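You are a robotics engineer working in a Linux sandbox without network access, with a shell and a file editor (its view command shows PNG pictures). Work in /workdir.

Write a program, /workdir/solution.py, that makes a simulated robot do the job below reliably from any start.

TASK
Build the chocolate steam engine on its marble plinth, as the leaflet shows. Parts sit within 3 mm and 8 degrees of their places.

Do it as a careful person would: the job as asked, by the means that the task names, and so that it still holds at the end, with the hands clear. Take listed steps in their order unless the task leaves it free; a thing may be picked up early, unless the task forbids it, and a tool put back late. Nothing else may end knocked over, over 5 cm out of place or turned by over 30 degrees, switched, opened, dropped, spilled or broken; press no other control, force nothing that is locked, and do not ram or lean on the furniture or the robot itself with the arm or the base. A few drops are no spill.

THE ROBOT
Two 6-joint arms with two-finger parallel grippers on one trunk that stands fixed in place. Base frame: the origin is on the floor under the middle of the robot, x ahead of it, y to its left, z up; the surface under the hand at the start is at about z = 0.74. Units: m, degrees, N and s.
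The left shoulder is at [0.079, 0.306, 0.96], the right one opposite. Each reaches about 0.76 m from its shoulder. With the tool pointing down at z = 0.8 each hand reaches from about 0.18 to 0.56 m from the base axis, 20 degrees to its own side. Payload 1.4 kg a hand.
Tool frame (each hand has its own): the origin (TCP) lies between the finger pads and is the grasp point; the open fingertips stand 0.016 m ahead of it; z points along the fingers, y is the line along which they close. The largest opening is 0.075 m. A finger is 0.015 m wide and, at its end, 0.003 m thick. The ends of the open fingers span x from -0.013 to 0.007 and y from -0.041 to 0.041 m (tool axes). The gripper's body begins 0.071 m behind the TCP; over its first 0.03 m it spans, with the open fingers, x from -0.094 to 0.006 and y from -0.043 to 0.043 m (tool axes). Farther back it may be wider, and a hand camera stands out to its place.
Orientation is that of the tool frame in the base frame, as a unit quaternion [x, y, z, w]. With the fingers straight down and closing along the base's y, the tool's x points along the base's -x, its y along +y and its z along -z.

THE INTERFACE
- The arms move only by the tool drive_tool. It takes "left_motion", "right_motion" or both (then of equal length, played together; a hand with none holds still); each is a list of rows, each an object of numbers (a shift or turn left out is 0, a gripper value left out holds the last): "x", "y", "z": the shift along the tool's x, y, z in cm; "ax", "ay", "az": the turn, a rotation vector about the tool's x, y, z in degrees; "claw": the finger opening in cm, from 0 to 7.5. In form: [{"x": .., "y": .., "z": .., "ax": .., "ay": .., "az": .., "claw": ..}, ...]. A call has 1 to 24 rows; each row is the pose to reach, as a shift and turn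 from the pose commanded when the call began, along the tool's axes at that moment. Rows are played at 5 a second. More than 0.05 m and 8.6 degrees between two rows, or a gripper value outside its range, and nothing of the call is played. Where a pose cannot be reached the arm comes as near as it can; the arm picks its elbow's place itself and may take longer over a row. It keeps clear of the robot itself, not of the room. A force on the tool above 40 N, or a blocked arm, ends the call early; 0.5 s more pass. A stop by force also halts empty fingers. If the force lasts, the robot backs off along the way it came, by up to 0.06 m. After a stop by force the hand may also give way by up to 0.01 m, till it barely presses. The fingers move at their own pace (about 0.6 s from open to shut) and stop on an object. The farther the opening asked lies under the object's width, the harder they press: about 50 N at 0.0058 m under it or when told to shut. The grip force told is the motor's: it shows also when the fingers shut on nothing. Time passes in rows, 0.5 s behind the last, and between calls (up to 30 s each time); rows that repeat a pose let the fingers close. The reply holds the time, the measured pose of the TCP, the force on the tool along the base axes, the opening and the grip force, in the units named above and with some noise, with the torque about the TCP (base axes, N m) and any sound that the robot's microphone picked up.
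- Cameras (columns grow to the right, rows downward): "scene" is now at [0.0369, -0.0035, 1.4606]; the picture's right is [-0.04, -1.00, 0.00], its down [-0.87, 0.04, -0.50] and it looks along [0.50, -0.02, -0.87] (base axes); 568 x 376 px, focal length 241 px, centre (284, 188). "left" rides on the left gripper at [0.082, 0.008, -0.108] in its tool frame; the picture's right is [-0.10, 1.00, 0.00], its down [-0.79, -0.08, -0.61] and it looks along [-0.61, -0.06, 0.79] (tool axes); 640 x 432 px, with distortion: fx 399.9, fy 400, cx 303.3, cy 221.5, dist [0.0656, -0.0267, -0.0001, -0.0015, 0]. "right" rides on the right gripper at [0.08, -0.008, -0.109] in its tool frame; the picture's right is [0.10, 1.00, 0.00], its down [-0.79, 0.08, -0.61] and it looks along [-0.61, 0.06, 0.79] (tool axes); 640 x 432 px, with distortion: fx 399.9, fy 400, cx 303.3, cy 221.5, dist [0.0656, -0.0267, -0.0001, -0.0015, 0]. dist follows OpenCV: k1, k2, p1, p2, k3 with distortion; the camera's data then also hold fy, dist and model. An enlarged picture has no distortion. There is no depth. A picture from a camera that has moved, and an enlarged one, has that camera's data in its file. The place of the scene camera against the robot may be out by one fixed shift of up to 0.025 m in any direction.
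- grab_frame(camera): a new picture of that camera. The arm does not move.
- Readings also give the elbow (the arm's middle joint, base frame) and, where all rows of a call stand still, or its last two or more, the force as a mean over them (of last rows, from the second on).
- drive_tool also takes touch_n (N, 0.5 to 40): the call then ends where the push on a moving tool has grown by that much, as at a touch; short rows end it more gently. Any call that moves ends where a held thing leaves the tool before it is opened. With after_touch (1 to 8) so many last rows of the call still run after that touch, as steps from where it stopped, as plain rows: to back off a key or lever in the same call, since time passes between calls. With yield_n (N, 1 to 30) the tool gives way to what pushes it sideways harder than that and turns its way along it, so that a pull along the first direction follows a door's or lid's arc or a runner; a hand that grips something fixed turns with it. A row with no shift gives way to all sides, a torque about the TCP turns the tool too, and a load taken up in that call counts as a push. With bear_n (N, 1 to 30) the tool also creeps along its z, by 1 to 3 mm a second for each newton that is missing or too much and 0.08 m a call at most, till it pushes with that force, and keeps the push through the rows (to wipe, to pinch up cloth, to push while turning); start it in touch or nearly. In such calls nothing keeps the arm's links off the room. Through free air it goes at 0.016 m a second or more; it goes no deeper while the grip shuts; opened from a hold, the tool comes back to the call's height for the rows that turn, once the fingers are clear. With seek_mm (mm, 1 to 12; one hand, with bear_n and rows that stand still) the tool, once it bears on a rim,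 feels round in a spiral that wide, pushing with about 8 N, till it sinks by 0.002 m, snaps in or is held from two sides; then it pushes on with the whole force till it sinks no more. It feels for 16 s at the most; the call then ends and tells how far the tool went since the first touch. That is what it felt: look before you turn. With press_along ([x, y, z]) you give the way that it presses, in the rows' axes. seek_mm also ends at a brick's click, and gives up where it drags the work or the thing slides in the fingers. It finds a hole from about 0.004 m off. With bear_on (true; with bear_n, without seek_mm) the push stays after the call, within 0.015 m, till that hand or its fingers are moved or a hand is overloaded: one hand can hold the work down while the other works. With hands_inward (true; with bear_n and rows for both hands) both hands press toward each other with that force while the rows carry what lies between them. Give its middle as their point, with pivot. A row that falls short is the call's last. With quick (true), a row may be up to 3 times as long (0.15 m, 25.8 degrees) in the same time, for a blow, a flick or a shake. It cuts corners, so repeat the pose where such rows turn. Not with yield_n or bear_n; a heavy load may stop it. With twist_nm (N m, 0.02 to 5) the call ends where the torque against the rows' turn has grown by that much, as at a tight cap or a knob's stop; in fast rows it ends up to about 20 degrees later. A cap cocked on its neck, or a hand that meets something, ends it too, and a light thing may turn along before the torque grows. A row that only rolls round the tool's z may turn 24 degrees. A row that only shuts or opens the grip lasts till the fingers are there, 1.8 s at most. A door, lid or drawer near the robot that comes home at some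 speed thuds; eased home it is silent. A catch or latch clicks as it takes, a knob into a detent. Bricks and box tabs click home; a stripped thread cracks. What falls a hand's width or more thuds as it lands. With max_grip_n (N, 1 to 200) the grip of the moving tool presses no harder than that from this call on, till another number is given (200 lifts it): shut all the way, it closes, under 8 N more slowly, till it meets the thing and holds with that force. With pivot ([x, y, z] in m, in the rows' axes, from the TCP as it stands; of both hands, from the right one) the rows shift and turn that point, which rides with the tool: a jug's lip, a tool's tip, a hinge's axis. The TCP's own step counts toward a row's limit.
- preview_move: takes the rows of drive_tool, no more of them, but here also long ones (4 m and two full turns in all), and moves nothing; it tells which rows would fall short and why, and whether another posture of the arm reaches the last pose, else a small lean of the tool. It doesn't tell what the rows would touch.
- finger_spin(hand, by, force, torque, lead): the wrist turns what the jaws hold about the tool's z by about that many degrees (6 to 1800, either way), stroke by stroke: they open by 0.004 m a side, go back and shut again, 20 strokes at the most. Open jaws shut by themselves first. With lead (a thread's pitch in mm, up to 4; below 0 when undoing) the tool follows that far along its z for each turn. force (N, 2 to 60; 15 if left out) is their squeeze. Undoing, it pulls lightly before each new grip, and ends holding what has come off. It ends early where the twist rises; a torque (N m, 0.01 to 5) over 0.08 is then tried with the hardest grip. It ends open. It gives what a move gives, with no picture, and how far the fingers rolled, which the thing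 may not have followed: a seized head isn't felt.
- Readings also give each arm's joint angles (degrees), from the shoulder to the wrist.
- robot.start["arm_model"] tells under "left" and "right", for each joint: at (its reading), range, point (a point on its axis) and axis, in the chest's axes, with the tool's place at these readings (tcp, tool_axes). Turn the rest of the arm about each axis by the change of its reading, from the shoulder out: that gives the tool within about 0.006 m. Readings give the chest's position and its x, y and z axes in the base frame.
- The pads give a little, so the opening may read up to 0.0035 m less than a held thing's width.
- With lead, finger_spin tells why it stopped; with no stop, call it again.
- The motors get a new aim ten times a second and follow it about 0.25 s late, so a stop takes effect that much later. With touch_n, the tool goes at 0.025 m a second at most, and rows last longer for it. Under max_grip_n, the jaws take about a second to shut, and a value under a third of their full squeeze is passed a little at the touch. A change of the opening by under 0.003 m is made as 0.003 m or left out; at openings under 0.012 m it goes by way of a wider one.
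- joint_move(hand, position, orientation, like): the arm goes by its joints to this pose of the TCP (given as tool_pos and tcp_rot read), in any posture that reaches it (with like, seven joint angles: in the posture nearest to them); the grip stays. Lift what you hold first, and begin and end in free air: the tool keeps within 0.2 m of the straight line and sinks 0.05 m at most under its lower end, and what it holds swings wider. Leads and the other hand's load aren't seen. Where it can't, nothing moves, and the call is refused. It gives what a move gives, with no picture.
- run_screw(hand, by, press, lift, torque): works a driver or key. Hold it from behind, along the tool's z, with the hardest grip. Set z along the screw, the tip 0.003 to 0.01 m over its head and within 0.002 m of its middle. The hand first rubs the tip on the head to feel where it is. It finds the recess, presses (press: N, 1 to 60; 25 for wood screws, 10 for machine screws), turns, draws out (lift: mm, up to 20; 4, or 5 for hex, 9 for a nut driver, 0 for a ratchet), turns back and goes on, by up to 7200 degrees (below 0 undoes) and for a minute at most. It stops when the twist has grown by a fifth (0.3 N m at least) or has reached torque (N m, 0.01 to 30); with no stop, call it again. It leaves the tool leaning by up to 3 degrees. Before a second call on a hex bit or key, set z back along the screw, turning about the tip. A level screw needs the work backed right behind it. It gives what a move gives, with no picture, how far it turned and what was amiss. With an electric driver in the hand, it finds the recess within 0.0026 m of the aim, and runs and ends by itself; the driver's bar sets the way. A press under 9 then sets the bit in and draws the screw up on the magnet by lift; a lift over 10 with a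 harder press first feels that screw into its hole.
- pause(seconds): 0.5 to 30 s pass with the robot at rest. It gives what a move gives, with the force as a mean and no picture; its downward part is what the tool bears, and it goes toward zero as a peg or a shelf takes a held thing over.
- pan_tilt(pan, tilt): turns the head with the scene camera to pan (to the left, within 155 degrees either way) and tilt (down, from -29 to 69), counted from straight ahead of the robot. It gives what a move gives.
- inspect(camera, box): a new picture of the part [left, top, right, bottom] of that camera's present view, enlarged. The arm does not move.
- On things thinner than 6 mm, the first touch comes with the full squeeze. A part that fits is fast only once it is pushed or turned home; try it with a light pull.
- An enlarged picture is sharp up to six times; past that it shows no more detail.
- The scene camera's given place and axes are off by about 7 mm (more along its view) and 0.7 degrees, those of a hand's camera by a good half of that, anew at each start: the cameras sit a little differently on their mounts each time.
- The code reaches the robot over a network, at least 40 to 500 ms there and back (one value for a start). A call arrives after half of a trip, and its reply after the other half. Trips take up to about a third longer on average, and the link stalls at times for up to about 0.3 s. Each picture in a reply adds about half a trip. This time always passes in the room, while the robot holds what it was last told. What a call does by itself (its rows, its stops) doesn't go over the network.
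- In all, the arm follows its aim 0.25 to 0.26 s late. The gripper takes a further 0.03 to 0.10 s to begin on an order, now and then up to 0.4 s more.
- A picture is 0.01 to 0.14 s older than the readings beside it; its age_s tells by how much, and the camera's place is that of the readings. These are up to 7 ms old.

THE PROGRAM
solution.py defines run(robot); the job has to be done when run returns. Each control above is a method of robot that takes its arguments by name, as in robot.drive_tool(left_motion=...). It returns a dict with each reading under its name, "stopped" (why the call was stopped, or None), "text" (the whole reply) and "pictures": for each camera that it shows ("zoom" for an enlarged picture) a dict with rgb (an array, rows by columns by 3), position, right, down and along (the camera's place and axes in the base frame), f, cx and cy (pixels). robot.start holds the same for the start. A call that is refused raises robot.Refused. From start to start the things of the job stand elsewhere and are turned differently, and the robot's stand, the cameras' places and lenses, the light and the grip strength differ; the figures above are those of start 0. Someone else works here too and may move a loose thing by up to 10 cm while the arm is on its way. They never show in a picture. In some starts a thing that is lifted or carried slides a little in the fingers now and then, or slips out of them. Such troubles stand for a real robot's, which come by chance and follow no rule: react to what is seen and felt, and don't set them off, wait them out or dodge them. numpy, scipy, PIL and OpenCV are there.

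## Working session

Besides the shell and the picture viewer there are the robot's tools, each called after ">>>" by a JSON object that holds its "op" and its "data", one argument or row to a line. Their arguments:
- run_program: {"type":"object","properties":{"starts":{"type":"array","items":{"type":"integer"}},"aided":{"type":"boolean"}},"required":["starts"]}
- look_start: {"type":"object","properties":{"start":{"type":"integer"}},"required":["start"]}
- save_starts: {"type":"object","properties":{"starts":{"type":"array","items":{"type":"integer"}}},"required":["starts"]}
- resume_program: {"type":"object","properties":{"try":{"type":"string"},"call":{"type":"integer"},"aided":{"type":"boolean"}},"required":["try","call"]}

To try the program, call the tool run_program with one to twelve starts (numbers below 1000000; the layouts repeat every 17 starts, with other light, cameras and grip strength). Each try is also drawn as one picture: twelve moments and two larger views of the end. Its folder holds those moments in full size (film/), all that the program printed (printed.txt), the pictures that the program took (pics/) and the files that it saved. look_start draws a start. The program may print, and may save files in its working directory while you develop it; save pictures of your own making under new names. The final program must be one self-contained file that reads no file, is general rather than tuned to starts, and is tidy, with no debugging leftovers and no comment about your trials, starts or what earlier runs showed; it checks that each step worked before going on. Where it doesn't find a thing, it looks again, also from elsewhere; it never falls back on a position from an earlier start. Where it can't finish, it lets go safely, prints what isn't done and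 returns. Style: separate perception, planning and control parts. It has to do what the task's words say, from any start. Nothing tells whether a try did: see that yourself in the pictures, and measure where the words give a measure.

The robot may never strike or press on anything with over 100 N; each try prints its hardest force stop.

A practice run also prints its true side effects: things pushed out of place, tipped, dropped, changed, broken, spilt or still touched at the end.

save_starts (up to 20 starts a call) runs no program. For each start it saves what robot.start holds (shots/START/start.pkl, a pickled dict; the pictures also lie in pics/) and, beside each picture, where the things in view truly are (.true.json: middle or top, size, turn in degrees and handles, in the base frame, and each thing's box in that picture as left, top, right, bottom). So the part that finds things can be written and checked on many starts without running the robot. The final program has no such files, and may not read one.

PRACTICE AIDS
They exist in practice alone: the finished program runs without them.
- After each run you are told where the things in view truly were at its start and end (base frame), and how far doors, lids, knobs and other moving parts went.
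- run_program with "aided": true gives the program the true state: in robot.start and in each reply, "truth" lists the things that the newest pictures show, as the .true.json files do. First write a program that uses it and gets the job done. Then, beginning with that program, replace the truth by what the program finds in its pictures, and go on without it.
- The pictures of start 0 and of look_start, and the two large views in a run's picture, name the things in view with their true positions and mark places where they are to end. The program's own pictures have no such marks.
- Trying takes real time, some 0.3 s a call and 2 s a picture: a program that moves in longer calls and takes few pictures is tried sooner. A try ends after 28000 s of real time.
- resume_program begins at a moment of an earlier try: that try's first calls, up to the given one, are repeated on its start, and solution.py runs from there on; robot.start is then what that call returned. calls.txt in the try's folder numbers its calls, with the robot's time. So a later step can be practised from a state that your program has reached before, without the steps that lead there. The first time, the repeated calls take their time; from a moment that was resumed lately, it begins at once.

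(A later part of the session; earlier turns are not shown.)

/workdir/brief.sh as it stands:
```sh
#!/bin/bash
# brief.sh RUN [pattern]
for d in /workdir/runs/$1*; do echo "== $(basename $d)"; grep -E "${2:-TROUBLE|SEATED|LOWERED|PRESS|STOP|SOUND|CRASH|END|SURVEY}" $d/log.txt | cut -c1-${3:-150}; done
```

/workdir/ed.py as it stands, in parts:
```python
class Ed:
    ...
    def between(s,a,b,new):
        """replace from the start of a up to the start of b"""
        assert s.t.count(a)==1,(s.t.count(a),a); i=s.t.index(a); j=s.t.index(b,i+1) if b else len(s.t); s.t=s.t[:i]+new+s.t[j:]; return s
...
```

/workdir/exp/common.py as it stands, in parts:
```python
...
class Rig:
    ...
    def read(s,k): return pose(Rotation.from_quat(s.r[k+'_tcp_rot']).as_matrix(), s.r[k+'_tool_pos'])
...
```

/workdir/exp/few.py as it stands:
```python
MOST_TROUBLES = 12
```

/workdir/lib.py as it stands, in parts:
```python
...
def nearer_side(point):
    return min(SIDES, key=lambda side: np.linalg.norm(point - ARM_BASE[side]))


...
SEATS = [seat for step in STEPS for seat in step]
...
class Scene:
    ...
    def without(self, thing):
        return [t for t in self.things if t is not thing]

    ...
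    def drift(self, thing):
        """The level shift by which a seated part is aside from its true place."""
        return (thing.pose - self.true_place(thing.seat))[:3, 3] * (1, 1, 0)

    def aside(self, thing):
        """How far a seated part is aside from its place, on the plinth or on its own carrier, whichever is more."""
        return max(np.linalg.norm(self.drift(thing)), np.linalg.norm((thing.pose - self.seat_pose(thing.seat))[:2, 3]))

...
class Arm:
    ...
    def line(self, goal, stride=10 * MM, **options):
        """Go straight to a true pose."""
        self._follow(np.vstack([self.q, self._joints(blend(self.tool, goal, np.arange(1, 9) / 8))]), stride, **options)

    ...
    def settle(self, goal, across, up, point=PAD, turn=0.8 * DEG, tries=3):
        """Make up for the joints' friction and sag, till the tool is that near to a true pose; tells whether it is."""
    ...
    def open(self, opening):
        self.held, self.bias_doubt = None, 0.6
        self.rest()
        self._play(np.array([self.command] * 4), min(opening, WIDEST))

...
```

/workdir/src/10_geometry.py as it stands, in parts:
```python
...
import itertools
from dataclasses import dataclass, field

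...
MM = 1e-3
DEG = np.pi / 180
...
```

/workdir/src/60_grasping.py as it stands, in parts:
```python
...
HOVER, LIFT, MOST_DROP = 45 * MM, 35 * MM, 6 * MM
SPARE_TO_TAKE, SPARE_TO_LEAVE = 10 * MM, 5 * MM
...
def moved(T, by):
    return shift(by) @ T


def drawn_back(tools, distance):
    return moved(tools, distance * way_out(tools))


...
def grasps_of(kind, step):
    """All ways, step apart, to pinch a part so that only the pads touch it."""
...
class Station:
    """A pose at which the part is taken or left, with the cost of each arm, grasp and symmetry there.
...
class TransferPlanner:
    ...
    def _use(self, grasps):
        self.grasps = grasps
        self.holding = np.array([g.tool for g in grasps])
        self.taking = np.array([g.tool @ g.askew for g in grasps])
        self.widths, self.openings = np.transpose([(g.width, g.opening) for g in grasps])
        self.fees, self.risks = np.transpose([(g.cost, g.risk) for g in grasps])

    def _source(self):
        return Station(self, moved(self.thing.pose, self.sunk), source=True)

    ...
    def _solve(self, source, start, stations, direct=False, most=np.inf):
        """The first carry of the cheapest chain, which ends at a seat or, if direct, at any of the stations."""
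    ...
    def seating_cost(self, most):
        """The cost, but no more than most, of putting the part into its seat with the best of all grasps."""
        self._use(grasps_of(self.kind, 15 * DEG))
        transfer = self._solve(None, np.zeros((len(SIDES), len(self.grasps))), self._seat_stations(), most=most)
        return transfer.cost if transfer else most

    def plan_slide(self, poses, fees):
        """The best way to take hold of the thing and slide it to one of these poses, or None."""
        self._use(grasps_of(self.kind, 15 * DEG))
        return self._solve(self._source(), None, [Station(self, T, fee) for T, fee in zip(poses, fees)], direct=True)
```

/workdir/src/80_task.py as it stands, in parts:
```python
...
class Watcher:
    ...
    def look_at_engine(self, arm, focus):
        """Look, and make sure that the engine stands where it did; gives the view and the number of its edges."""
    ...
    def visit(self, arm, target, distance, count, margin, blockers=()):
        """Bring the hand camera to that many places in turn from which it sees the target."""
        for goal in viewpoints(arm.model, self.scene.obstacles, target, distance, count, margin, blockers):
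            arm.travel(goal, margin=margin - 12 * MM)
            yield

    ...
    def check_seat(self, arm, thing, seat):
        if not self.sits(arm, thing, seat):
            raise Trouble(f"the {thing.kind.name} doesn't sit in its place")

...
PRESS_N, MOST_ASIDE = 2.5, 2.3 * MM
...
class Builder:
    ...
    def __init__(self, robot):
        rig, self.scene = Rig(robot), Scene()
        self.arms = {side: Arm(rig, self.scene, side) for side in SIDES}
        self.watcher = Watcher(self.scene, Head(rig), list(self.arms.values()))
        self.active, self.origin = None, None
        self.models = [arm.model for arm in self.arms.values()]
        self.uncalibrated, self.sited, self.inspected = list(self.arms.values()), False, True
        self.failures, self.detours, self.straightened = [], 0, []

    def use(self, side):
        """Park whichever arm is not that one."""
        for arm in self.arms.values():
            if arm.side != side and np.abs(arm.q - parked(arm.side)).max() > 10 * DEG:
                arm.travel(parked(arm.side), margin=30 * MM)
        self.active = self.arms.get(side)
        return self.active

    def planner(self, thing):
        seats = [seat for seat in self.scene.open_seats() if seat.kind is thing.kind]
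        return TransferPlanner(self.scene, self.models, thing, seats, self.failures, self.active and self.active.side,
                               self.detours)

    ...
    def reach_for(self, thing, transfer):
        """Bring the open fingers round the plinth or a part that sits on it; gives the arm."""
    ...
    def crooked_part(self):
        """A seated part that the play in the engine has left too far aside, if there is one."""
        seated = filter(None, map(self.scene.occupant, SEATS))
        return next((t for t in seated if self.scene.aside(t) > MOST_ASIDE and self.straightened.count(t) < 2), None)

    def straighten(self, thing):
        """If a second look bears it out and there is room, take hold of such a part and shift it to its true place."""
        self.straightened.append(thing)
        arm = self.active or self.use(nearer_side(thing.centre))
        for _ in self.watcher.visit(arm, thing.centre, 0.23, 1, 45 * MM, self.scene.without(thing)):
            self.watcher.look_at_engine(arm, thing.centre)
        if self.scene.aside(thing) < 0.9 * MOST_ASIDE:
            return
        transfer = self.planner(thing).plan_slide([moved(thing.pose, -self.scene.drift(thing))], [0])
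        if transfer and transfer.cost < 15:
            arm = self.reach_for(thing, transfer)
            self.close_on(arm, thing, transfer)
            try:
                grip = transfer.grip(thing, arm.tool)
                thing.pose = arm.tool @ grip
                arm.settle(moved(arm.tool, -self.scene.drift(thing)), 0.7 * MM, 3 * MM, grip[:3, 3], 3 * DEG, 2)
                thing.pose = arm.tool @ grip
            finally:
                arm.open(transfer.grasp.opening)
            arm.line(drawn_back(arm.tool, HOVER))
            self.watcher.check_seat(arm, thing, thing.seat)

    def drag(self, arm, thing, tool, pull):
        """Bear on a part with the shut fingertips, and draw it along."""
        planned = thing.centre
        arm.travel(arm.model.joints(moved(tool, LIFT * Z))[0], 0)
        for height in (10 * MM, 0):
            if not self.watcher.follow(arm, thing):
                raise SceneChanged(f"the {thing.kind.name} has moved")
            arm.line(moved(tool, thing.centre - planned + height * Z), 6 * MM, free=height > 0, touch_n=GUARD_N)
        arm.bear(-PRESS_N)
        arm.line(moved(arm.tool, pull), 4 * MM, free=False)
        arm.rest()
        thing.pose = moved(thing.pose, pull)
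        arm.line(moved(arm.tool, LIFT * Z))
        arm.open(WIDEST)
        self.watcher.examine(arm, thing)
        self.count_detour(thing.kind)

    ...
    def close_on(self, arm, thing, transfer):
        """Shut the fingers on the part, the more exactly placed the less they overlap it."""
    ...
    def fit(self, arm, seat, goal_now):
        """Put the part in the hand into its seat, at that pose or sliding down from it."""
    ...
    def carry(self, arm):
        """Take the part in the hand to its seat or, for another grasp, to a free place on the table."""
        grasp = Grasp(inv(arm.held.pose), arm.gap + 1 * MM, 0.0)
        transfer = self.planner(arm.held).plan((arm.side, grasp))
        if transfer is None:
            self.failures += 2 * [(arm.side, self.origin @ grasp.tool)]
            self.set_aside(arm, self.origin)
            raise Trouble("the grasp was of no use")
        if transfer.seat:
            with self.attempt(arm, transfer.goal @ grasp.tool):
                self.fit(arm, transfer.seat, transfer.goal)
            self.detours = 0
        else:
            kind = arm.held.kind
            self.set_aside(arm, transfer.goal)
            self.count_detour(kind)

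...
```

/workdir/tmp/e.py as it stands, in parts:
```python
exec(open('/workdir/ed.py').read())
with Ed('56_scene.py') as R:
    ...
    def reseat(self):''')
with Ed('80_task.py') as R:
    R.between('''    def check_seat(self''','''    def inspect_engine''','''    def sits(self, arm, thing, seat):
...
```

```bash
cd /workdir && python3 - <<'E'
exec(open('/workdir/ed.py').read())
with Ed('10_geometry.py') as R:
    R("from dataclasses import dataclass, field","from dataclasses import dataclass, field, replace")
with Ed('60_grasping.py') as R:
    R('''        self._use(grasps_of(self.kind, 15 * DEG))
        return self._solve(self._source(), None, [Station(self, T, fee) for T, fee in zip(poses, fees)], direct=True)''',
'''        grasps = grasps_of(self.kind, (5 if self.thing.seat else 15) * DEG)
        self._use(grasps + [replace(g, cost=g.cost + 2, spare=SPARE_TO_LEAVE) for g in grasps if self.thing.seat])
        return self._solve(self._source(), None, [Station(self, T, fee) for T, fee in zip(poses, fees)], direct=True)''')
with Ed('80_task.py') as R:
    R('''        self.failures, self.detours, self.straightened = [], 0, []''','''        self.failures, self.detours, self.straightened, self.passed_over = [], 0, [], []''')
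    R('''        seated = filter(None, map(self.scene.occupant, SEATS))
        return next((t for t in seated if self.scene.aside(t) > MOST_ASIDE and self.straightened.count(t) < 2), None)
''','''        seated = [t for t in map(self.scene.occupant, SEATS) if t and t not in self.passed_over]
        return next((t for t in seated if self.scene.aside(t) > MOST_ASIDE and self.straightened.count(t) < 2), None)
''')
    R.between('''        self.straightened.append(thing)
''','''    def drag(self''','''        self.passed_over.append(thing)
        arm = self.use(nearer_side(thing.centre))
        for _ in self.watcher.visit(arm, thing.centre, 0.23, 1, 45 * MM, self.scene.without(thing)):
            self.watcher.look_at_engine(arm, thing.centre)
        if self.scene.aside(thing) < 0.9 * MOST_ASIDE:
            return
        transfer = self.planner(thing).plan_slide([moved(thing.pose, -self.scene.drift(thing))], [0])
        if transfer and transfer.cost < 15:
            self.straightened.append(self.passed_over.pop())
            arm = self.reach_for(thing, transfer)
            self.close_on(arm, thing, transfer)
            try:
                grip = transfer.grip(thing, arm.tool)
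                thing.pose = arm.tool @ grip
                arm.settle(moved(arm.tool, -self.scene.drift(thing)), 0.7 * MM, 3 * MM, grip[:3, 3], 3 * DEG, 2)
                thing.pose = arm.tool @ grip
            finally:
                arm.open(transfer.grasp.opening)
            arm.line(drawn_back(arm.tool, HOVER))
            self.watcher.check_seat(arm, thing, thing.seat)

''')
    R('''                self.fit(arm, transfer.seat, transfer.goal)
            self.detours = 0
''','''                self.fit(arm, transfer.seat, transfer.goal)
            self.detours, self.passed_over = 0, []
''')
E
cat ed.py; sed -n '/def straighten/,/def drag/p' src/80_task.py; python3 build.py exp/dbg.py exp/few.py; cat dry.sh
```

```text
class Ed:
    def __init__(s,p): s.p='/workdir/src/'+p; s.t=open(s.p).read()
    def __call__(s,a,b):
        assert s.t.count(a)==1,(s.t.count(a),a); s.t=s.t.replace(a,b); return s
    def between(s,a,b,new):
        """replace from the start of a up to the start of b"""
        assert s.t.count(a)==1,(s.t.count(a),a); i=s.t.index(a); j=s.t.index(b,i+1) if b else len(s.t); s.t=s.t[:i]+new+s.t[j:]; return s
    def __enter__(s): return s
    def __exit__(s,e,*a):
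        if e is None: open(s.p,'w').write(s.t)
    def straighten(self, thing):
        """If a second look bears it out and there is room, take hold of such a part and shift it to its true place."""
        self.passed_over.append(thing)
        arm = self.use(nearer_side(thing.centre))
        for _ in self.watcher.visit(arm, thing.centre, 0.23, 1, 45 * MM, self.scene.without(thing)):
            self.watcher.look_at_engine(arm, thing.centre)
        if self.scene.aside(thing) < 0.9 * MOST_ASIDE:
            return
        transfer = self.planner(thing).plan_slide([moved(thing.pose, -self.scene.drift(thing))], [0])
        if transfer and transfer.cost < 15:
            self.straightened.append(self.passed_over.pop())
            arm = self.reach_for(thing, transfer)
            self.close_on(arm, thing, transfer)
            try:
                grip = transfer.grip(thing, arm.tool)
                thing.pose = arm.tool @ grip
                arm.settle(moved(arm.tool, -self.scene.drift(thing)), 0.7 * MM, 3 * MM, grip[:3, 3], 3 * DEG, 2)
                thing.pose = arm.tool @ grip
            finally:
                arm.open(transfer.grasp.opening)
            arm.line(drawn_back(arm.tool, HOVER))
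            self.watcher.check_seat(arm, thing, thing.seat)

    def drag(self, arm, thing, tool, pull):
#!/bin/bash
# dry.sh "[starts a]" "[starts b]" only
cd /workdir
for k in 1 2; do timeout 560 python3 -c "import sys; sys.path.insert(0,'/workdir')
from sim import *
for s in ${!k}: dry(s,${3:-None})" > tmp/o$k 2>&1 & done; wait; cat tmp/o1 tmp/o2
```

>>> {"op": "run_program", "data": {
  "starts": [73,19,24,25,34,31,32,33]
}}

```text
start 73: the program ran to its end; ended at 1801 s after 1294 calls; force stops 0; side effects: loco coal1 broken; picture: runs/030_start73/film.png
truly, at the start (base frame, m): marble track plinth middle [0.497, -0.054, 0.774], turned -92.0 degrees; chocolate wheelset middle [0.337, 0.015, 0.757], turned -161.0 degrees; chocolate wheelset middle [0.417, 0.128, 0.76], turned -81.0 degrees; chocolate wheelset middle [0.36, 0.334, 0.763], turned -173.0 degrees; chocolate footplate middle [0.607, 0.436, 0.754], turned -8.0 degrees; chocolate boiler middle [0.639, 0.309, 0.772], turned 146.0 degrees; chocolate funnel middle [0.401, -0.391, 0.764], turned 41.0 degrees; steam dome middle [0.385, -0.052, 0.751], turned 143.0 degrees; sand dome middle [0.459, -0.256, 0.754], turned 17.0 degrees; chocolate cab middle [0.637, -0.141, 0.768], turned -92.0 degrees; cab roof middle [0.613, 0.044, 0.749], turned -8.0 degrees; coal bunker middle [0.596, -0.353, 0.758], turned 33.0 degrees; coal truffle middle [0.54, -0.471, 0.758], turned -77.0 degrees; coal truffle middle [0.549, -0.525, 0.758], turned 173.0 degrees; parts board middle [0.494, 0.281, 0.745], turned -77.0 degrees; parts board middle [0.469, -0.381, 0.743], turned -108.0 degrees
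truly, at the end (base frame, m): marble track plinth middle [0.497, -0.054, 0.774], turned -92.0 degrees; chocolate wheelset middle [0.494, -0.111, 0.782], turned -92.0 degrees; chocolate wheelset middle [0.499, 0.001, 0.782], turned 88.0 degrees; chocolate wheelset middle [0.497, -0.046, 0.782], turned 87.0 degrees; chocolate footplate middle [0.497, -0.049, 0.81], turned -94.0 degrees; chocolate boiler middle [0.499, -0.02, 0.838], turned -94.0 degrees; chocolate funnel middle [0.501, 0.011, 0.876], turned 53.0 degrees; steam dome middle [0.5, -0.018, 0.869], turned -90.0 degrees; sand dome middle [0.497, -0.047, 0.866], turned -76.0 degrees; chocolate lamp middle [0.503, 0.04, 0.82], turned -176.0 degrees; chocolate cab middle [0.495, -0.092, 0.838], turned -94.0 degrees; cab roof middle [0.495, -0.092, 0.869], turned 87.0 degrees; coal bunker middle [0.492, -0.132, 0.822], turned 87.0 degrees; coal truffle middle [0.48, -0.132, 0.835], turned 121.0 degrees; coal truffle middle [0.504, -0.132, 0.835], turned -108.0 degrees
Trouble: the fingers have not closed squarely on the truffle.
The engine is built.

start 19: the program ran to its end; ended at 1679 s after 1083 calls; force stops 0; side effects: none; picture: runs/030_start19/film.png
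truly, at the start (base frame, m): marble track plinth middle [0.478, 0.095, 0.774], turned 92.0 degrees; chocolate wheelset middle [0.498, 0.376, 0.763], turned 31.0 degrees; chocolate wheelset middle [0.596, 0.446, 0.763], turned -179.0 degrees; chocolate wheelset middle [0.345, 0.466, 0.757], turned 163.0 degrees; chocolate footplate middle [0.76, 0.412, 0.754], turned -171.0 degrees; chocolate boiler middle [0.387, 0.284, 0.768], turned 93.0 degrees; chocolate funnel middle [0.531, -0.181, 0.764], turned -173.0 degrees; steam dome middle [0.535, -0.42, 0.751], turned -57.0 degrees; sand dome middle [0.493, -0.07, 0.754], turned 54.0 degrees; chocolate lamp middle [0.515, -0.328, 0.756], turned -120.0 degrees; chocolate cab middle [0.46, -0.153, 0.771], turned 115.0 degrees; cab roof middle [0.638, 0.517, 0.755], turned -94.0 degrees; coal bunker middle [0.753, -0.148, 0.756], turned -117.0 degrees; coal truffle middle [0.769, -0.295, 0.752], turned 161.0 degrees; coal truffle middle [0.646, -0.349, 0.749], turned 176.0 degrees; parts board middle [0.603, 0.398, 0.745], turned -90.0 degrees
truly, at the end (base frame, m): marble track plinth middle [0.478, 0.095, 0.774], turned 92.0 degrees; chocolate wheelset middle [0.478, 0.086, 0.782], turned -88.0 degrees; chocolate wheelset middle [0.476, 0.15, 0.782], turned 93.0 degrees; chocolate wheelset middle [0.48, 0.04, 0.782], turned 92.0 degrees; chocolate footplate middle [0.478, 0.09, 0.81], turned 92.0 degrees; chocolate boiler middle [0.479, 0.06, 0.838], turned 92.0 degrees; chocolate funnel middle [0.48, 0.028, 0.876], turned -109.0 degrees; steam dome middle [0.479, 0.058, 0.869], turned -159.0 degrees; sand dome middle [0.477, 0.087, 0.866], turned 12.0 degrees; chocolate lamp middle [0.481, 0.002, 0.82],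 turned 58.0 degrees; chocolate cab middle [0.477, 0.133, 0.838], turned 92.0 degrees; cab roof middle [0.478, 0.133, 0.869], turned -88.0 degrees; coal bunker middle [0.475, 0.173, 0.822], turned -88.0 degrees; coal truffle middle [0.486, 0.172, 0.835], turned 24.0 degrees; coal truffle middle [0.461, 0.171, 0.835], turned -88.0 degrees
The engine is built.

start 24: the program ran to its end; ended at 3723 s after 2210 calls; force stops 0; side effects: none; picture: runs/030_start24/film.png
truly, at the start (base frame, m): marble track plinth middle [0.517, 0.033, 0.774], turned -7.0 degrees; chocolate wheelset middle [0.489, 0.54, 0.757], turned -34.0 degrees; chocolate wheelset middle [0.532, 0.151, 0.757], turned -87.0 degrees; chocolate wheelset middle [0.424, 0.432, 0.757], turned -156.0 degrees; chocolate footplate middle [0.392, 0.241, 0.749], turned -121.0 degrees; chocolate boiler middle [0.777, 0.425, 0.773], turned -116.0 degrees; chocolate funnel middle [0.589, -0.346, 0.764], turned -7.0 degrees; steam dome middle [0.654, -0.309, 0.757], turned 105.0 degrees; sand dome middle [0.512, -0.076, 0.748], turned -89.0 degrees; chocolate lamp middle [0.452, -0.104, 0.75], turned 73.0 degrees; chocolate cab middle [0.723, 0.035, 0.768], turned 22.0 degrees; cab roof middle [0.745, 0.307, 0.755], turned -16.0 degrees; coal bunker middle [0.496, -0.254, 0.758], turned 71.0 degrees; coal truffle middle [0.779, -0.38, 0.752], turned -91.0 degrees; coal truffle middle [0.511, -0.18, 0.758], turned 157.0 degrees; parts board middle [0.641, 0.342, 0.745], turned -91.0 degrees
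truly, at the end (base frame, m): marble track plinth middle [0.484, 0.032, 0.774], turned 13.0 degrees; chocolate wheelset middle [0.539, 0.044, 0.782], turned 13.0 degrees; chocolate wheelset middle [0.43, 0.019, 0.782], turned -167.0 degrees; chocolate wheelset middle [0.477, 0.03, 0.782], turned -167.0 degrees; chocolate footplate middle [0.48, 0.031, 0.81], turned 13.0 degrees; chocolate boiler middle [0.45, 0.024, 0.838], turned 13.0 degrees; chocolate funnel middle [0.419, 0.016, 0.876], turned 47.0 degrees; steam dome middle [0.448, 0.023, 0.869], turned 148.0 degrees; sand dome middle [0.477, 0.029, 0.866], turned -106.0 degrees; chocolate lamp middle [0.393, 0.011, 0.82], turned 87.0 degrees; chocolate cab middle [0.521, 0.039, 0.838], turned 13.0 degrees; cab roof middle [0.521, 0.039, 0.869], turned -168.0 degrees
Trouble: the truffle doesn't sit in its place.
Trouble: there is no way to take the truffle to its place.
Trouble: the truffle is not where it was.
Trouble: the truffle is nowhere to be seen.
Trouble: the truffle is nowhere to be seen.
Trouble: the truffle is nowhere to be seen.
Trouble: the truffle is nowhere to be seen.
Trouble: the truffle is nowhere to be seen.
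Trouble: the truffle is nowhere to be seen.
Trouble: the truffle is nowhere to be seen.
Trouble: the truffle is nowhere to be seen.
Trouble: the truffle is nowhere to be seen.
Not in place: truffle.

start 25: the program ran to its end; ended at 1399 s after 1029 calls; force stops 0; side effects: loco coal1 broken; picture: runs/030_start25/film.png
truly, at the start (base frame, m): marble track plinth middle [0.376, 0.22, 0.774], turned -4.0 degrees; chocolate wheelset middle [0.63, 0.294, 0.757], turned -79.0 degrees; chocolate wheelset middle [0.616, 0.449, 0.763], turned -149.0 degrees; chocolate wheelset middle [0.41, 0.507, 0.757], turned -132.0 degrees; chocolate footplate middle [0.595, 0.638, 0.754], turned 74.0 degrees; chocolate boiler middle [0.712, 0.552, 0.774], turned 70.0 degrees; chocolate funnel middle [0.327, 0.071, 0.758], turned -144.0 degrees; steam dome middle [0.511, 0.044, 0.757], turned -34.0 degrees; sand dome middle [0.661, 0.271, 0.748], turned -131.0 degrees; chocolate lamp middle [0.651, -0.051, 0.756], turned 62.0 degrees; chocolate cab middle [0.578, 0.206, 0.768], turned -74.0 degrees; cab roof middle [0.463, 0.373, 0.749], turned 0.0 degrees; coal bunker middle [0.519, -0.308, 0.752], turned 135.0 degrees; coal truffle middle [0.485, -0.028, 0.758], turned 25.0 degrees; coal truffle middle [0.514, 0.092, 0.758], turned -179.0 degrees; parts board middle [0.599, 0.492, 0.745], turned -87.0 degrees
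truly, at the end (base frame, m): marble track plinth middle [0.376, 0.22, 0.774], turned -4.0 degrees; chocolate wheelset middle [0.319, 0.224, 0.782], turned 176.0 degrees; chocolate wheelset middle [0.368, 0.22, 0.782], turned 175.0 degrees; chocolate wheelset middle [0.431, 0.215, 0.782], turned 175.0 degrees; chocolate footplate middle [0.373, 0.221, 0.81], turned -5.0 degrees; chocolate boiler middle [0.343, 0.223, 0.838], turned -5.0 degrees; chocolate funnel middle [0.311, 0.227, 0.876], turned -119.0 degrees; steam dome middle [0.34, 0.223, 0.869], turned -128.0 degrees; sand dome middle [0.369, 0.22, 0.866], turned -78.0 degrees; chocolate lamp middle [0.284, 0.228, 0.82], turned 15.0 degrees; chocolate cab middle [0.415, 0.217, 0.838], turned -4.0 degrees; cab roof middle [0.415, 0.217, 0.869], turned 176.0 degrees; coal bunker middle [0.455, 0.214, 0.822], turned -5.0 degrees; coal truffle middle [0.455, 0.224, 0.835], turned -130.0 degrees; coal truffle middle [0.455, 0.202, 0.835], turned 71.0 degrees
Trouble: the lamp doesn't sit in its place.
Trouble: there is no way to take the lamp to its place.
The engine is built.

start 34: the program ran to its end; ended at 1713 s after 1141 calls; force stops 0; side effects: none; picture: runs/030_start34/film.png
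truly, at the start (base frame, m): marble track plinth middle [0.492, -0.061, 0.774], turned -99.0 degrees; chocolate wheelset middle [0.56, 0.29, 0.763], turned -113.0 degrees; chocolate wheelset middle [0.287, 0.057, 0.757], turned -167.0 degrees; chocolate wheelset middle [0.332, 0.334, 0.757], turned -22.0 degrees; chocolate footplate middle [0.678, 0.377, 0.755], turned -7.0 degrees; chocolate boiler middle [0.669, 0.073, 0.768], turned 153.0 degrees; chocolate funnel middle [0.646, -0.517, 0.758], turned -164.0 degrees; steam dome middle [0.605, -0.163, 0.751], turned 129.0 degrees; sand dome middle [0.703, -0.018, 0.748], turned -11.0 degrees; chocolate lamp middle [0.379, -0.262, 0.75], turned 96.0 degrees; chocolate cab middle [0.572, -0.379, 0.774], turned 86.0 degrees; cab roof middle [0.675, 0.283, 0.755], turned 143.0 degrees; coal bunker middle [0.513, -0.453, 0.758], turned -93.0 degrees; coal truffle middle [0.346, -0.347, 0.752], turned 6.0 degrees; coal truffle middle [0.464, -0.35, 0.758], turned -68.0 degrees; parts board middle [0.578, 0.271, 0.745], turned -88.0 degrees
truly, at the end (base frame, m): marble track plinth middle [0.492, -0.061, 0.774], turned -99.0 degrees; chocolate wheelset middle [0.501, -0.005, 0.782], turned -99.0 degrees; chocolate wheelset middle [0.483, -0.116, 0.782], turned -99.0 degrees; chocolate wheelset middle [0.493, -0.053, 0.782], turned 81.0 degrees; chocolate footplate middle [0.493, -0.057, 0.81], turned -98.0 degrees; chocolate boiler middle [0.497, -0.027, 0.838], turned -97.0 degrees; chocolate funnel middle [0.502, 0.004, 0.876], turned -142.0 degrees; steam dome middle [0.497, -0.026, 0.869], turned 174.0 degrees; sand dome middle [0.494, -0.054, 0.866], turned -38.0 degrees; chocolate lamp middle [0.506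, 0.031, 0.82], turned -119.0 degrees; chocolate cab middle [0.487, -0.1, 0.838], turned -99.0 degrees; cab roof middle [0.488, -0.1, 0.869], turned 81.0 degrees; coal bunker middle [0.481, -0.139, 0.822], turned 83.0 degrees; coal truffle middle [0.492, -0.141, 0.835], turned 60.0 degrees; coal truffle middle [0.468, -0.137, 0.835], turned -29.0 degrees
The engine is built.

start 31: the program ran to its end; ended at 2760 s after 1830 calls; force stops 0; side effects: none; picture: runs/030_start31/film.png
truly, at the start (base frame, m): marble track plinth middle [0.49, 0.15, 0.774], turned -90.0 degrees; chocolate wheelset middle [0.289, 0.426, 0.757], turned 137.0 degrees; chocolate wheelset middle [0.64, 0.168, 0.757], turned -150.0 degrees; chocolate wheelset middle [0.37, 0.101, 0.757], turned -87.0 degrees; chocolate footplate middle [0.527, 0.435, 0.755], turned -89.0 degrees; chocolate funnel middle [0.574, 0.007, 0.758], turned 88.0 degrees; steam dome middle [0.403, 0.196, 0.751], turned 133.0 degrees; sand dome middle [0.387, -0.225, 0.748], turned -16.0 degrees; chocolate cab middle [0.471, -0.269, 0.774], turned -11.0 degrees; cab roof middle [0.75, 0.398, 0.749], turned 84.0 degrees; coal bunker middle [0.466, -0.031, 0.758], turned 126.0 degrees; coal truffle middle [0.302, -0.047, 0.752], turned 100.0 degrees; coal truffle middle [0.426, -0.173, 0.758], turned 98.0 degrees; parts board middle [0.545, -0.147, 0.743], turned -88.0 degrees; parts board middle [0.528, 0.431, 0.745], turned -89.0 degrees
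truly, at the end (base frame, m): marble track plinth middle [0.49, 0.15, 0.774], turned -90.0 degrees; chocolate wheelset middle [0.491, 0.159, 0.782], turned 91.0 degrees; chocolate wheelset middle [0.489, 0.094, 0.782], turned 90.0 degrees; chocolate wheelset middle [0.49, 0.205, 0.782], turned -90.0 degrees; chocolate footplate middle [0.49, 0.155, 0.81], turned -91.0 degrees; chocolate boiler middle [0.49, 0.185, 0.838], turned -90.0 degrees; chocolate funnel middle [0.49, 0.217, 0.876], turned 74.0 degrees; steam dome middle [0.491, 0.188, 0.869], turned 133.0 degrees; sand dome middle [0.49, 0.159, 0.866], turned 14.0 degrees; chocolate cab middle [0.49, 0.111, 0.838], turned 90.0 degrees; cab roof middle [0.75, 0.398, 0.749], turned 84.0 degrees; coal bunker middle [0.489, 0.071, 0.822], turned 89.0 degrees; coal truffle middle [0.476, 0.072, 0.835], turned -52.0 degrees; coal truffle middle [0.499, 0.069, 0.837], turned 165.0 degrees
Trouble: the truffle doesn't sit in its place.
Trouble: there is no way to take the truffle to its place.
Trouble: the truffle is not where it was.
Trouble: the truffle is nowhere to be seen.
Trouble: the truffle is not where it was.
Trouble: the truffle is nowhere to be seen.
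Trouble: the truffle is nowhere to be seen.
Trouble: the truffle is nowhere to be seen.
Trouble: the truffle is nowhere to be seen.
Trouble: the truffle is nowhere to be seen.
Trouble: the truffle is nowhere to be seen.
Trouble: the truffle is nowhere to be seen.
Not in place: truffle, roof.

start 32: the program ran to its end; ended at 1956 s after 1321 calls; force stops 0; side effects: none; picture: runs/030_start32/film.png
truly, at the start (base frame, m): marble track plinth middle [0.534, -0.046, 0.774], turned -94.0 degrees; chocolate wheelset middle [0.295, 0.271, 0.757], turned -57.0 degrees; chocolate wheelset middle [0.334, -0.004, 0.757], turned -12.0 degrees; chocolate wheelset middle [0.511, 0.433, 0.757], turned 71.0 degrees; chocolate footplate middle [0.543, 0.263, 0.755], turned -89.0 degrees; chocolate boiler middle [0.64, -0.024, 0.768], turned -84.0 degrees; chocolate funnel middle [0.37, -0.354, 0.758], turned 1.0 degrees; steam dome middle [0.672, -0.198, 0.754], turned -142.0 degrees; sand dome middle [0.646, -0.15, 0.748], turned -72.0 degrees; chocolate cab middle [0.488, -0.29, 0.774], turned -94.0 degrees; cab roof middle [0.345, 0.14, 0.749], turned -41.0 degrees; coal bunker middle [0.479, -0.492, 0.756], turned -154.0 degrees; coal truffle middle [0.551, -0.494, 0.749], turned -7.0 degrees; coal truffle middle [0.451, -0.23, 0.758], turned -166.0 degrees; parts board middle [0.561, -0.343, 0.743], turned -90.0 degrees; parts board middle [0.543, 0.259, 0.745], turned -89.0 degrees
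truly, at the end (base frame, m): marble track plinth middle [0.534, -0.046, 0.774], turned -94.0 degrees; chocolate wheelset middle [0.538, 0.01, 0.782], turned 86.0 degrees; chocolate wheelset middle [0.529, -0.101, 0.782], turned 86.0 degrees; chocolate wheelset middle [0.534, -0.038, 0.782], turned 86.0 degrees; chocolate footplate middle [0.534, -0.042, 0.81], turned -93.0 degrees; chocolate boiler middle [0.537, -0.012, 0.838], turned -93.0 degrees; chocolate funnel middle [0.539, 0.02, 0.876], turned 26.0 degrees; steam dome middle [0.538, -0.009, 0.869], turned -106.0 degrees; sand dome middle [0.536, -0.038, 0.866], turned 42.0 degrees; chocolate lamp middle [0.54, 0.047, 0.82], turned -131.0 degrees; chocolate cab middle [0.533, -0.085, 0.838], turned -94.0 degrees; cab roof middle [0.533, -0.084, 0.869], turned -94.0 degrees; coal bunker middle [0.53, -0.125, 0.822], turned -93.0 degrees; coal truffle middle [0.544, -0.124, 0.835], turned -132.0 degrees; coal truffle middle [0.517, -0.123, 0.835], turned -157.0 degrees
Trouble: the footplate has moved.
Trouble: the right arm doesn't get where it should.
Trouble: the right arm doesn't get where it should.
Trouble: the sand dome has slipped out of the fingers.
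The engine is built.

start 33: the program ran to its end; ended at 1530 s after 1060 calls; force stops 0; side effects: none; picture: runs/030_start33/film.png
truly, at the start (base frame, m): marble track plinth middle [0.54, 0.028, 0.774], turned 175.0 degrees; chocolate wheelset middle [0.592, 0.103, 0.757], turned 68.0 degrees; chocolate wheelset middle [0.34, 0.289, 0.757], turned -155.0 degrees; chocolate wheelset middle [0.387, 0.392, 0.757], turned -94.0 degrees; chocolate footplate middle [0.572, 0.361, 0.755], turned 86.0 degrees; chocolate boiler middle [0.714, 0.345, 0.773], turned 166.0 degrees; chocolate funnel middle [0.708, -0.287, 0.751], turned 103.0 degrees; steam dome middle [0.742, -0.31, 0.751], turned 152.0 degrees; sand dome middle [0.557, -0.459, 0.748], turned 11.0 degrees; chocolate lamp middle [0.348, -0.295, 0.75], turned 129.0 degrees; chocolate cab middle [0.433, -0.41, 0.773], turned -57.0 degrees; cab roof middle [0.792, 0.232, 0.749], turned 16.0 degrees; coal bunker middle [0.553, -0.383, 0.758], turned -69.0 degrees; coal truffle middle [0.549, -0.238, 0.758], turned -30.0 degrees; coal truffle middle [0.432, -0.099, 0.752], turned -75.0 degrees; parts board middle [0.563, -0.308, 0.743], turned -90.0 degrees
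truly, at the end (base frame, m): marble track plinth middle [0.518, 0.054, 0.774], turned 152.0 degrees; chocolate wheelset middle [0.468, 0.081, 0.782], turned -28.0 degrees; chocolate wheelset middle [0.525, 0.05, 0.782], turned 152.0 degrees; chocolate wheelset middle [0.567, 0.027, 0.782], turned 151.0 degrees; chocolate footplate middle [0.521, 0.052, 0.81], turned 152.0 degrees; chocolate boiler middle [0.546, 0.037, 0.838], turned 152.0 degrees; chocolate funnel middle [0.575, 0.022, 0.876], turned 71.0 degrees; steam dome middle [0.548, 0.036, 0.869], turned 163.0 degrees; sand dome middle [0.522, 0.05, 0.866], turned 118.0 degrees; chocolate cab middle [0.483, 0.072, 0.838], turned -30.0 degrees; cab roof middle [0.483, 0.072, 0.869], turned -31.0 degrees; coal bunker middle [0.448, 0.091, 0.822], turned -28.0 degrees; coal truffle middle [0.44, 0.079, 0.835], turned -14.0 degrees; coal truffle middle [0.453, 0.102, 0.835], turned -44.0 degrees
The engine is built.
```

```bash
cd /workdir && ./brief.sh 030 "SITE|STROKE|TROUBLE|CRASH|STOP|SOUND|END|STRAIGHTEN|SLIDE|DRIFTS|LOWERED False|SEATED False" 150 | grep -v "nowhere to be seen"
```

```text
== 030_start19
[  48] SITE None 6s
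[ 537] STRAIGHTEN lamp [-0.7 2.3 0.] 2.4
[ 542] SLIDE lamp right cost 2.6 w16 (483,-7,831) 25v yaw107
[ 567] STRAIGHTENED lamp [0.4 1.6 0.] 1.7
[ 794] STROKE truffle (772,-298,740) 2^ yaw-0 r 713 (764,-296,775) 50v yaw-90 tip [4. 0. 13.6] q [6.3 81.3 38.3 10.9 -7. -87.8] pull [-22.4 -39. 0.]
[ 821] STROKE truffle (775,-299,740) 6^ yaw-0 r 717 (769,-301,775) 50v yaw90 tip [4.1 0. 13.6] q [-2.8 83.2 34.8 12.6 -0.1 86.2] pull [-22.5 -39. 0.]
[ 848] STROKE truffle (771,-299,740) 1^ yaw-0 r 712 (764,-297,775) 50v yaw-90 tip [4. 0. 13.6] q [6.3 81.1 38.8 10.6 -7.1 -87.9] pull [-22.5 -39. 0.]
[ 976] STRAIGHTEN truffle [-4.1 -1.4 0.] 4.4
[ 980] SLIDE truffle left cost 10.0 w20 (490,170,851) 0v yaw-118
[1011] STRAIGHTENED truffle [-1.6 1.1 0.] 1.9
[1083] DRIFTS whe 0.5 whe 0.8 whe 0.2 foo 0.2 boi 1.7 bun 1.0 cab 1.0 lam 0.7 fun 1.4 ste 1.0 san 2.0 tru 1.9 tru 1.6 roo 1.4
[1083] END open [] cpu 263
== 030_start24
[  46] SLIDE plinth left cost 0.7 w28 (488,28,797) 15v yaw174
[  46] SITE left cost 0.7 w28 [-33. 0.] 21 67s
[ 942] STRAIGHTEN truffle [0.6 -3. 0.] 3.2
[ 947] STRAIGHTENED truffle [0.4 -2. 0.] 2.0
[ 952] STROKE truffle (791,-388,740) 1^ yaw-0 r 736 (782,-385,773) 60v yaw-97 tip [3.9 -0.5 13.6] q [-0.7 86.8 35.7 -0.2 -6.4 -88.3] pull [-44.7 5.4 0
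[1093] STRAIGHTEN truffle [0.3 -2.6 0.] 2.6
[1098] STRAIGHTENED truffle [0.3 -0.8 -0.] 0.9
[1185] LOWERED False [1.1 -2.6 7.] 2.0
[1242] SEATED False truffle [0.6 0.3 -0.] 0.1
[1242] TROUBLE the truffle doesn't sit in its place
[1299] TROUBLE there is no way to take the truffle to its place
[1350] TROUBLE the truffle is not where it was
[2210] DRIFTS whe 0.6 whe 0.7 whe 1.1 foo 0.4 boi 0.7 bun 0.7 cab 1.4 lam 1.6 fun 0.5 ste 0.9 san 1.0 tru 0.3 roo 1.6
[2210] END open ['truffle'] cpu 641
== 030_start25
[  46] SITE None 6s
[ 586] SEATED False lamp [0.9 6.4 3.2] 8.9
[ 586] TROUBLE the lamp doesn't sit in its place
[ 709] TROUBLE there is no way to take the lamp to its place
[1029] DRIFTS whe 0.4 whe 0.9 whe 0.7 foo 1.2 boi 1.3 bun 0.9 cab 0.7 lam 1.8 fun 2.1 ste 0.7 san 0.8 tru 0.7 tru 2.2 roo 1.0
[1029] END open [] cpu 230
== 030_start31
[  47] SITE None 5s
[ 775] SEATED False truffle [1.7 1.7 2.7] 11.2
[ 775] TROUBLE the truffle doesn't sit in its place
[ 818] STRAIGHTEN truffle [-2.3 -0.9 -0.] 2.4
[ 822] SLIDE truffle left cost 7.0 w20 (476,74,852) 5v yaw44
[ 857] STRAIGHTENED truffle [-1.5 -0. -0.] 1.5
[ 871] TROUBLE there is no way to take the truffle to its place
[ 936] SEATED False truffle [0.4 0.2 3.8] 3.3
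[ 936] STROKE truffle (502,73,827) 3^ yaw70 r 505 (495,75,866) 30v yaw89 tip [-0.9 0.4 13.6] q [-31.4 33.3 92.7 26.4 0.5 54.8] pull [-40.1 20.5 0.]
[ 961] TROUBLE the truffle is not where it was
[ 990] STRAIGHTEN bunker [-0.4 -2.3 0.] 2.3
[ 995] SLIDE bunker left cost 3.5 w53 (489,76,830) 15v yaw88
[1033] STRAIGHTENED bunker [-0.1 -0.8 0.] 0.8
[1132] TROUBLE the truffle is not where it was
[1181] STRAIGHTEN funnel [-2.3 1.3 -0.] 2.6
[1186] SLIDE funnel left cost 0.1 w26 (494,224,890) 10v yaw60
[1210] STRAIGHTENED funnel [-1.2 0. -0.] 1.2
[1830] DRIFTS whe 0.7 whe 0.4 whe 1.1 foo 0.4 boi 1.2 bun 0.6 cab 0.4 lam 1.3 fun 1.3 ste 2.0 san 2.1 tru 1.7
[1830] END open ['truffle', 'roof'] cpu 380
== 030_start32
[  47] SITE None 6s
[ 190] TROUBLE the footplate has moved
[ 320] STRAIGHTEN boiler [1.4 -2. 0.] 2.4
[ 324] STRAIGHTENED boiler [1.3 -1.6 0.] 2.1
[ 367] TROUBLE the right arm doesn't get where it should
[ 378] TROUBLE the right arm doesn't get where it should
[ 691] STOP stopped in row 7 (right hand): the held thing left the tool; the commanded pose is now the measured one []
[ 691] TROUBLE the sand dome has slipped out of the fingers
[ 918] STRAIGHTEN truffle [3.2 -0.4 0.] 3.3
[ 923] SLIDE truffle right cost 9.0 w20 (554,-136,851) 5v yaw85
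[ 955] STRAIGHTENED truffle [-1. 1.7 -0.] 3.2
[ 955] STRAIGHTEN truffle [-1. 1.7 -0.] 3.2
[ 959] SLIDE truffle right cost 8.9 w20 (556,-133,851) 5v yaw85
[ 993] STRAIGHTENED truffle [-0.6 0.9 -0.] 2.4
[ 993] STRAIGHTEN truffle [0.4 -2.3 0.] 2.3
[ 997] SLIDE truffle right cost 8.0 w20 (528,-132,852) 5v yaw85
[1039] STRAIGHTENED truffle [-0.8 3. -0.] 3.1
[1039] STRAIGHTEN bunker [0.6 2.2 -0.] 2.3
[1043] SLIDE bunker right cost 4.3 w53 (544,-145,842) 10v yaw87
[1068] STRAIGHTENED bunker [0.3 1.5 -0.] 1.5
[1068] STRAIGHTEN truffle [-1.1 2.4 -0.] 2.6
[1073] SLIDE truffle right cost 9.6 w20 (533,-129,852) 0v yaw85
[1108] STRAIGHTENED truffle [0.5 0.6 -0.] 1.1
[1146] LOWERED False [-1.2 3.7 6.9] 1.5
[1158] LOWERED False [-0.3 2.4 6.6] 1.1
[1174] LOWERED False [-0.5 3.1 6.4] 1.4
[1240] STRAIGHTEN lamp [0.8 -2.3 0.] 2.4
[1245] SLIDE lamp left cost 2.7 w16 (555,47,831) 25v yaw-94
[1272] STRAIGHTENED lamp [0.2 -1. 0.] 1.0
[1321] DRIFTS whe 0.6 whe 1.2 whe 1.0 foo 0.8 boi 0.6 bun 1.1 cab 1.3 lam 1.0 fun 1.2 ste 1.0 san 1.1 tru 2.3 tru 0.7 roo 1.7
[1321] END open [] cpu 246
== 030_start33
[  49] SLIDE plinth left cost 12.3 w28 (519,25,797) 15v yaw175
[  49] SITE left cost 12.3 w28 [-23.3 23.3] -21 45s
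[ 619] STRAIGHTEN lamp [-1.6 3. -0.] 3.4
[ 625] STRAIGHTENED lamp [-1.2 1. -0.] 1.6
[ 663] LOWERED False [-1. 1.6 9.9] 1.6
[ 909] STROKE roof (804,225,742) 1^ yaw15 r 736 (804,227,769) 65v yaw-96 tip [12.8 -1.3 11.3] q [-0.6 88.9 36.2 -10.6 -5.3 -87.2] pull [-44.8 4.5 0.]
[ 988] LOWERED False [-4. -1.1 6.1] 1.6
[1060] DRIFTS whe 1.2 whe 1.0 whe 0.3 foo 0.5 boi 1.2 bun 1.0 cab 0.9 lam 0.8 fun 1.4 ste 1.7 san 1.8 tru 1.5 tru 2.3 roo 1.2
[1060] END open [] cpu 217
== 030_start34
[  47] SITE None 5s
[ 626] LOWERED False [-3.6 2.5 9.1] 3.7
[ 717] STROKE sand dome (709,-20,740) 1^ yaw0 r 705 (698,-24,770) 50v yaw-115 tip [-1.7 -0.7 10.4] q [26.9 85.7 23.3 20.9 -4.3 -29.4] pull [-41.3 -17.
[ 741] STROKE sand dome (711,-17,740) 1^ yaw0 r 708 (706,-22,769) 45v yaw113 tip [3.3 1.4 10.4] q [20.3 85.1 27.7 22.1 0.6 86.] pull [-41.3 -17.9 0.]
[ 772] STROKE sand dome (709,-17,740) 1^ yaw0 r 706 (698,-21,769) 50v yaw-115 tip [-1.6 -0.7 10.4] q [27.2 85.9 22.9 21. -4.5 -29.4] pull [-41.3 -18. 
[ 839] LOWERED False [-3.1 4.4 11.] 0.1
[ 904] STRAIGHTEN truffle [-0.6 2.6 -0.] 2.6
[ 908] SLIDE truffle right cost 5.7 w20 (477,-142,851) 5v yaw114
[ 943] STRAIGHTENED truffle [-0.3 0.1 -0.] 1.6
[ 992] STRAIGHTEN funnel [0.4 -2.3 0.] 2.3
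[ 998] STRAIGHTENED funnel [-0.1 -1.6 0.] 1.6
[ 998] STRAIGHTEN lamp [-0.3 -2.3 0.] 2.3
[1002] SLIDE lamp left cost 3.0 w16 (509,36,832) 25v yaw-98
[1026] STRAIGHTENED lamp [-0.4 -0.7 0.] 0.9
[1072] LOWERED False [0.4 5.3 6.5] 3.0
[1141] DRIFTS whe 0.3 whe 0.8 whe 0.9 foo 0.2 boi 0.7 bun 0.8 cab 1.1 lam 0.6 fun 1.2 ste 0.9 san 0.9 tru 1.6 tru 0.5 roo 2.0
[1141] END open [] cpu 190
== 030_start73
[  47] SITE None 5s
[ 764] TROUBLE the fingers have not closed squarely on the truffle
[ 835] STRAIGHTEN truffle [-1.5 -1. 0.] 2.7
[ 840] SLIDE truffle right cost 9.6 w20 (476,-129,849) 45v yaw-137
[ 885] STRAIGHTENED truffle [-0.4 0.7 -0.] 0.9
[ 885] STRAIGHTEN truffle [2.9 -1.3 0.] 3.4
[ 889] SLIDE truffle right cost 11.5 w20 (499,-130,850) 40v yaw-168
[ 926] STRAIGHTENED truffle [-2.6 3.6 -0.] 4.4
[ 926] STRAIGHTEN truffle [-2.6 3.6 -0.] 4.4
[ 930] SLIDE truffle right cost 10.4 w20 (508,-130,850) 40v yaw-122
[ 967] STRAIGHTENED truffle [-2.4 -1.7 0.] 3.0
[ 967] STRAIGHTEN bunker [-1. -2.1 0.] 2.3
[ 971] SLIDE bunker right cost 1.3 w53 (493,-126,837) 15v yaw87
[ 997] STRAIGHTENED bunker [-0.4 -1.8 0.] 1.9
[1040] STRAIGHTEN bunker [-0.4 -2.4 0.] 2.5
[1047] STRAIGHTENED bunker [-0.8 -1.8 0.] 2.0
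[1047] STRAIGHTEN truffle [1.3 -1.2 0.] 2.3
[1052] SLIDE truffle right cost 8.0 w20 (477,-131,850) 35v yaw-137
[1091] STRAIGHTENED truffle [0.1 -2.6 0.] 2.6
[1129] LOWERED False [-0.6 2. 7.8] 1.4
[1205] STRAIGHTEN bunker [-1. -2.8 0.] 2.9
[1210] SLIDE bunker right cost 2.9 w53 (493,-127,837) 20v yaw87
[1238] STRAIGHTENED bunker [0. -2.1 0.] 2.1
[1294] DRIFTS whe 1.1 whe 1.2 whe 1.3 foo 0.6 boi 0.8 bun 2.0 cab 1.1 lam 1.9 fun 1.2 ste 1.0 san 0.6 tru 1.6 tru 1.7 roo 1.7
[1294] END open [] cpu 228
```

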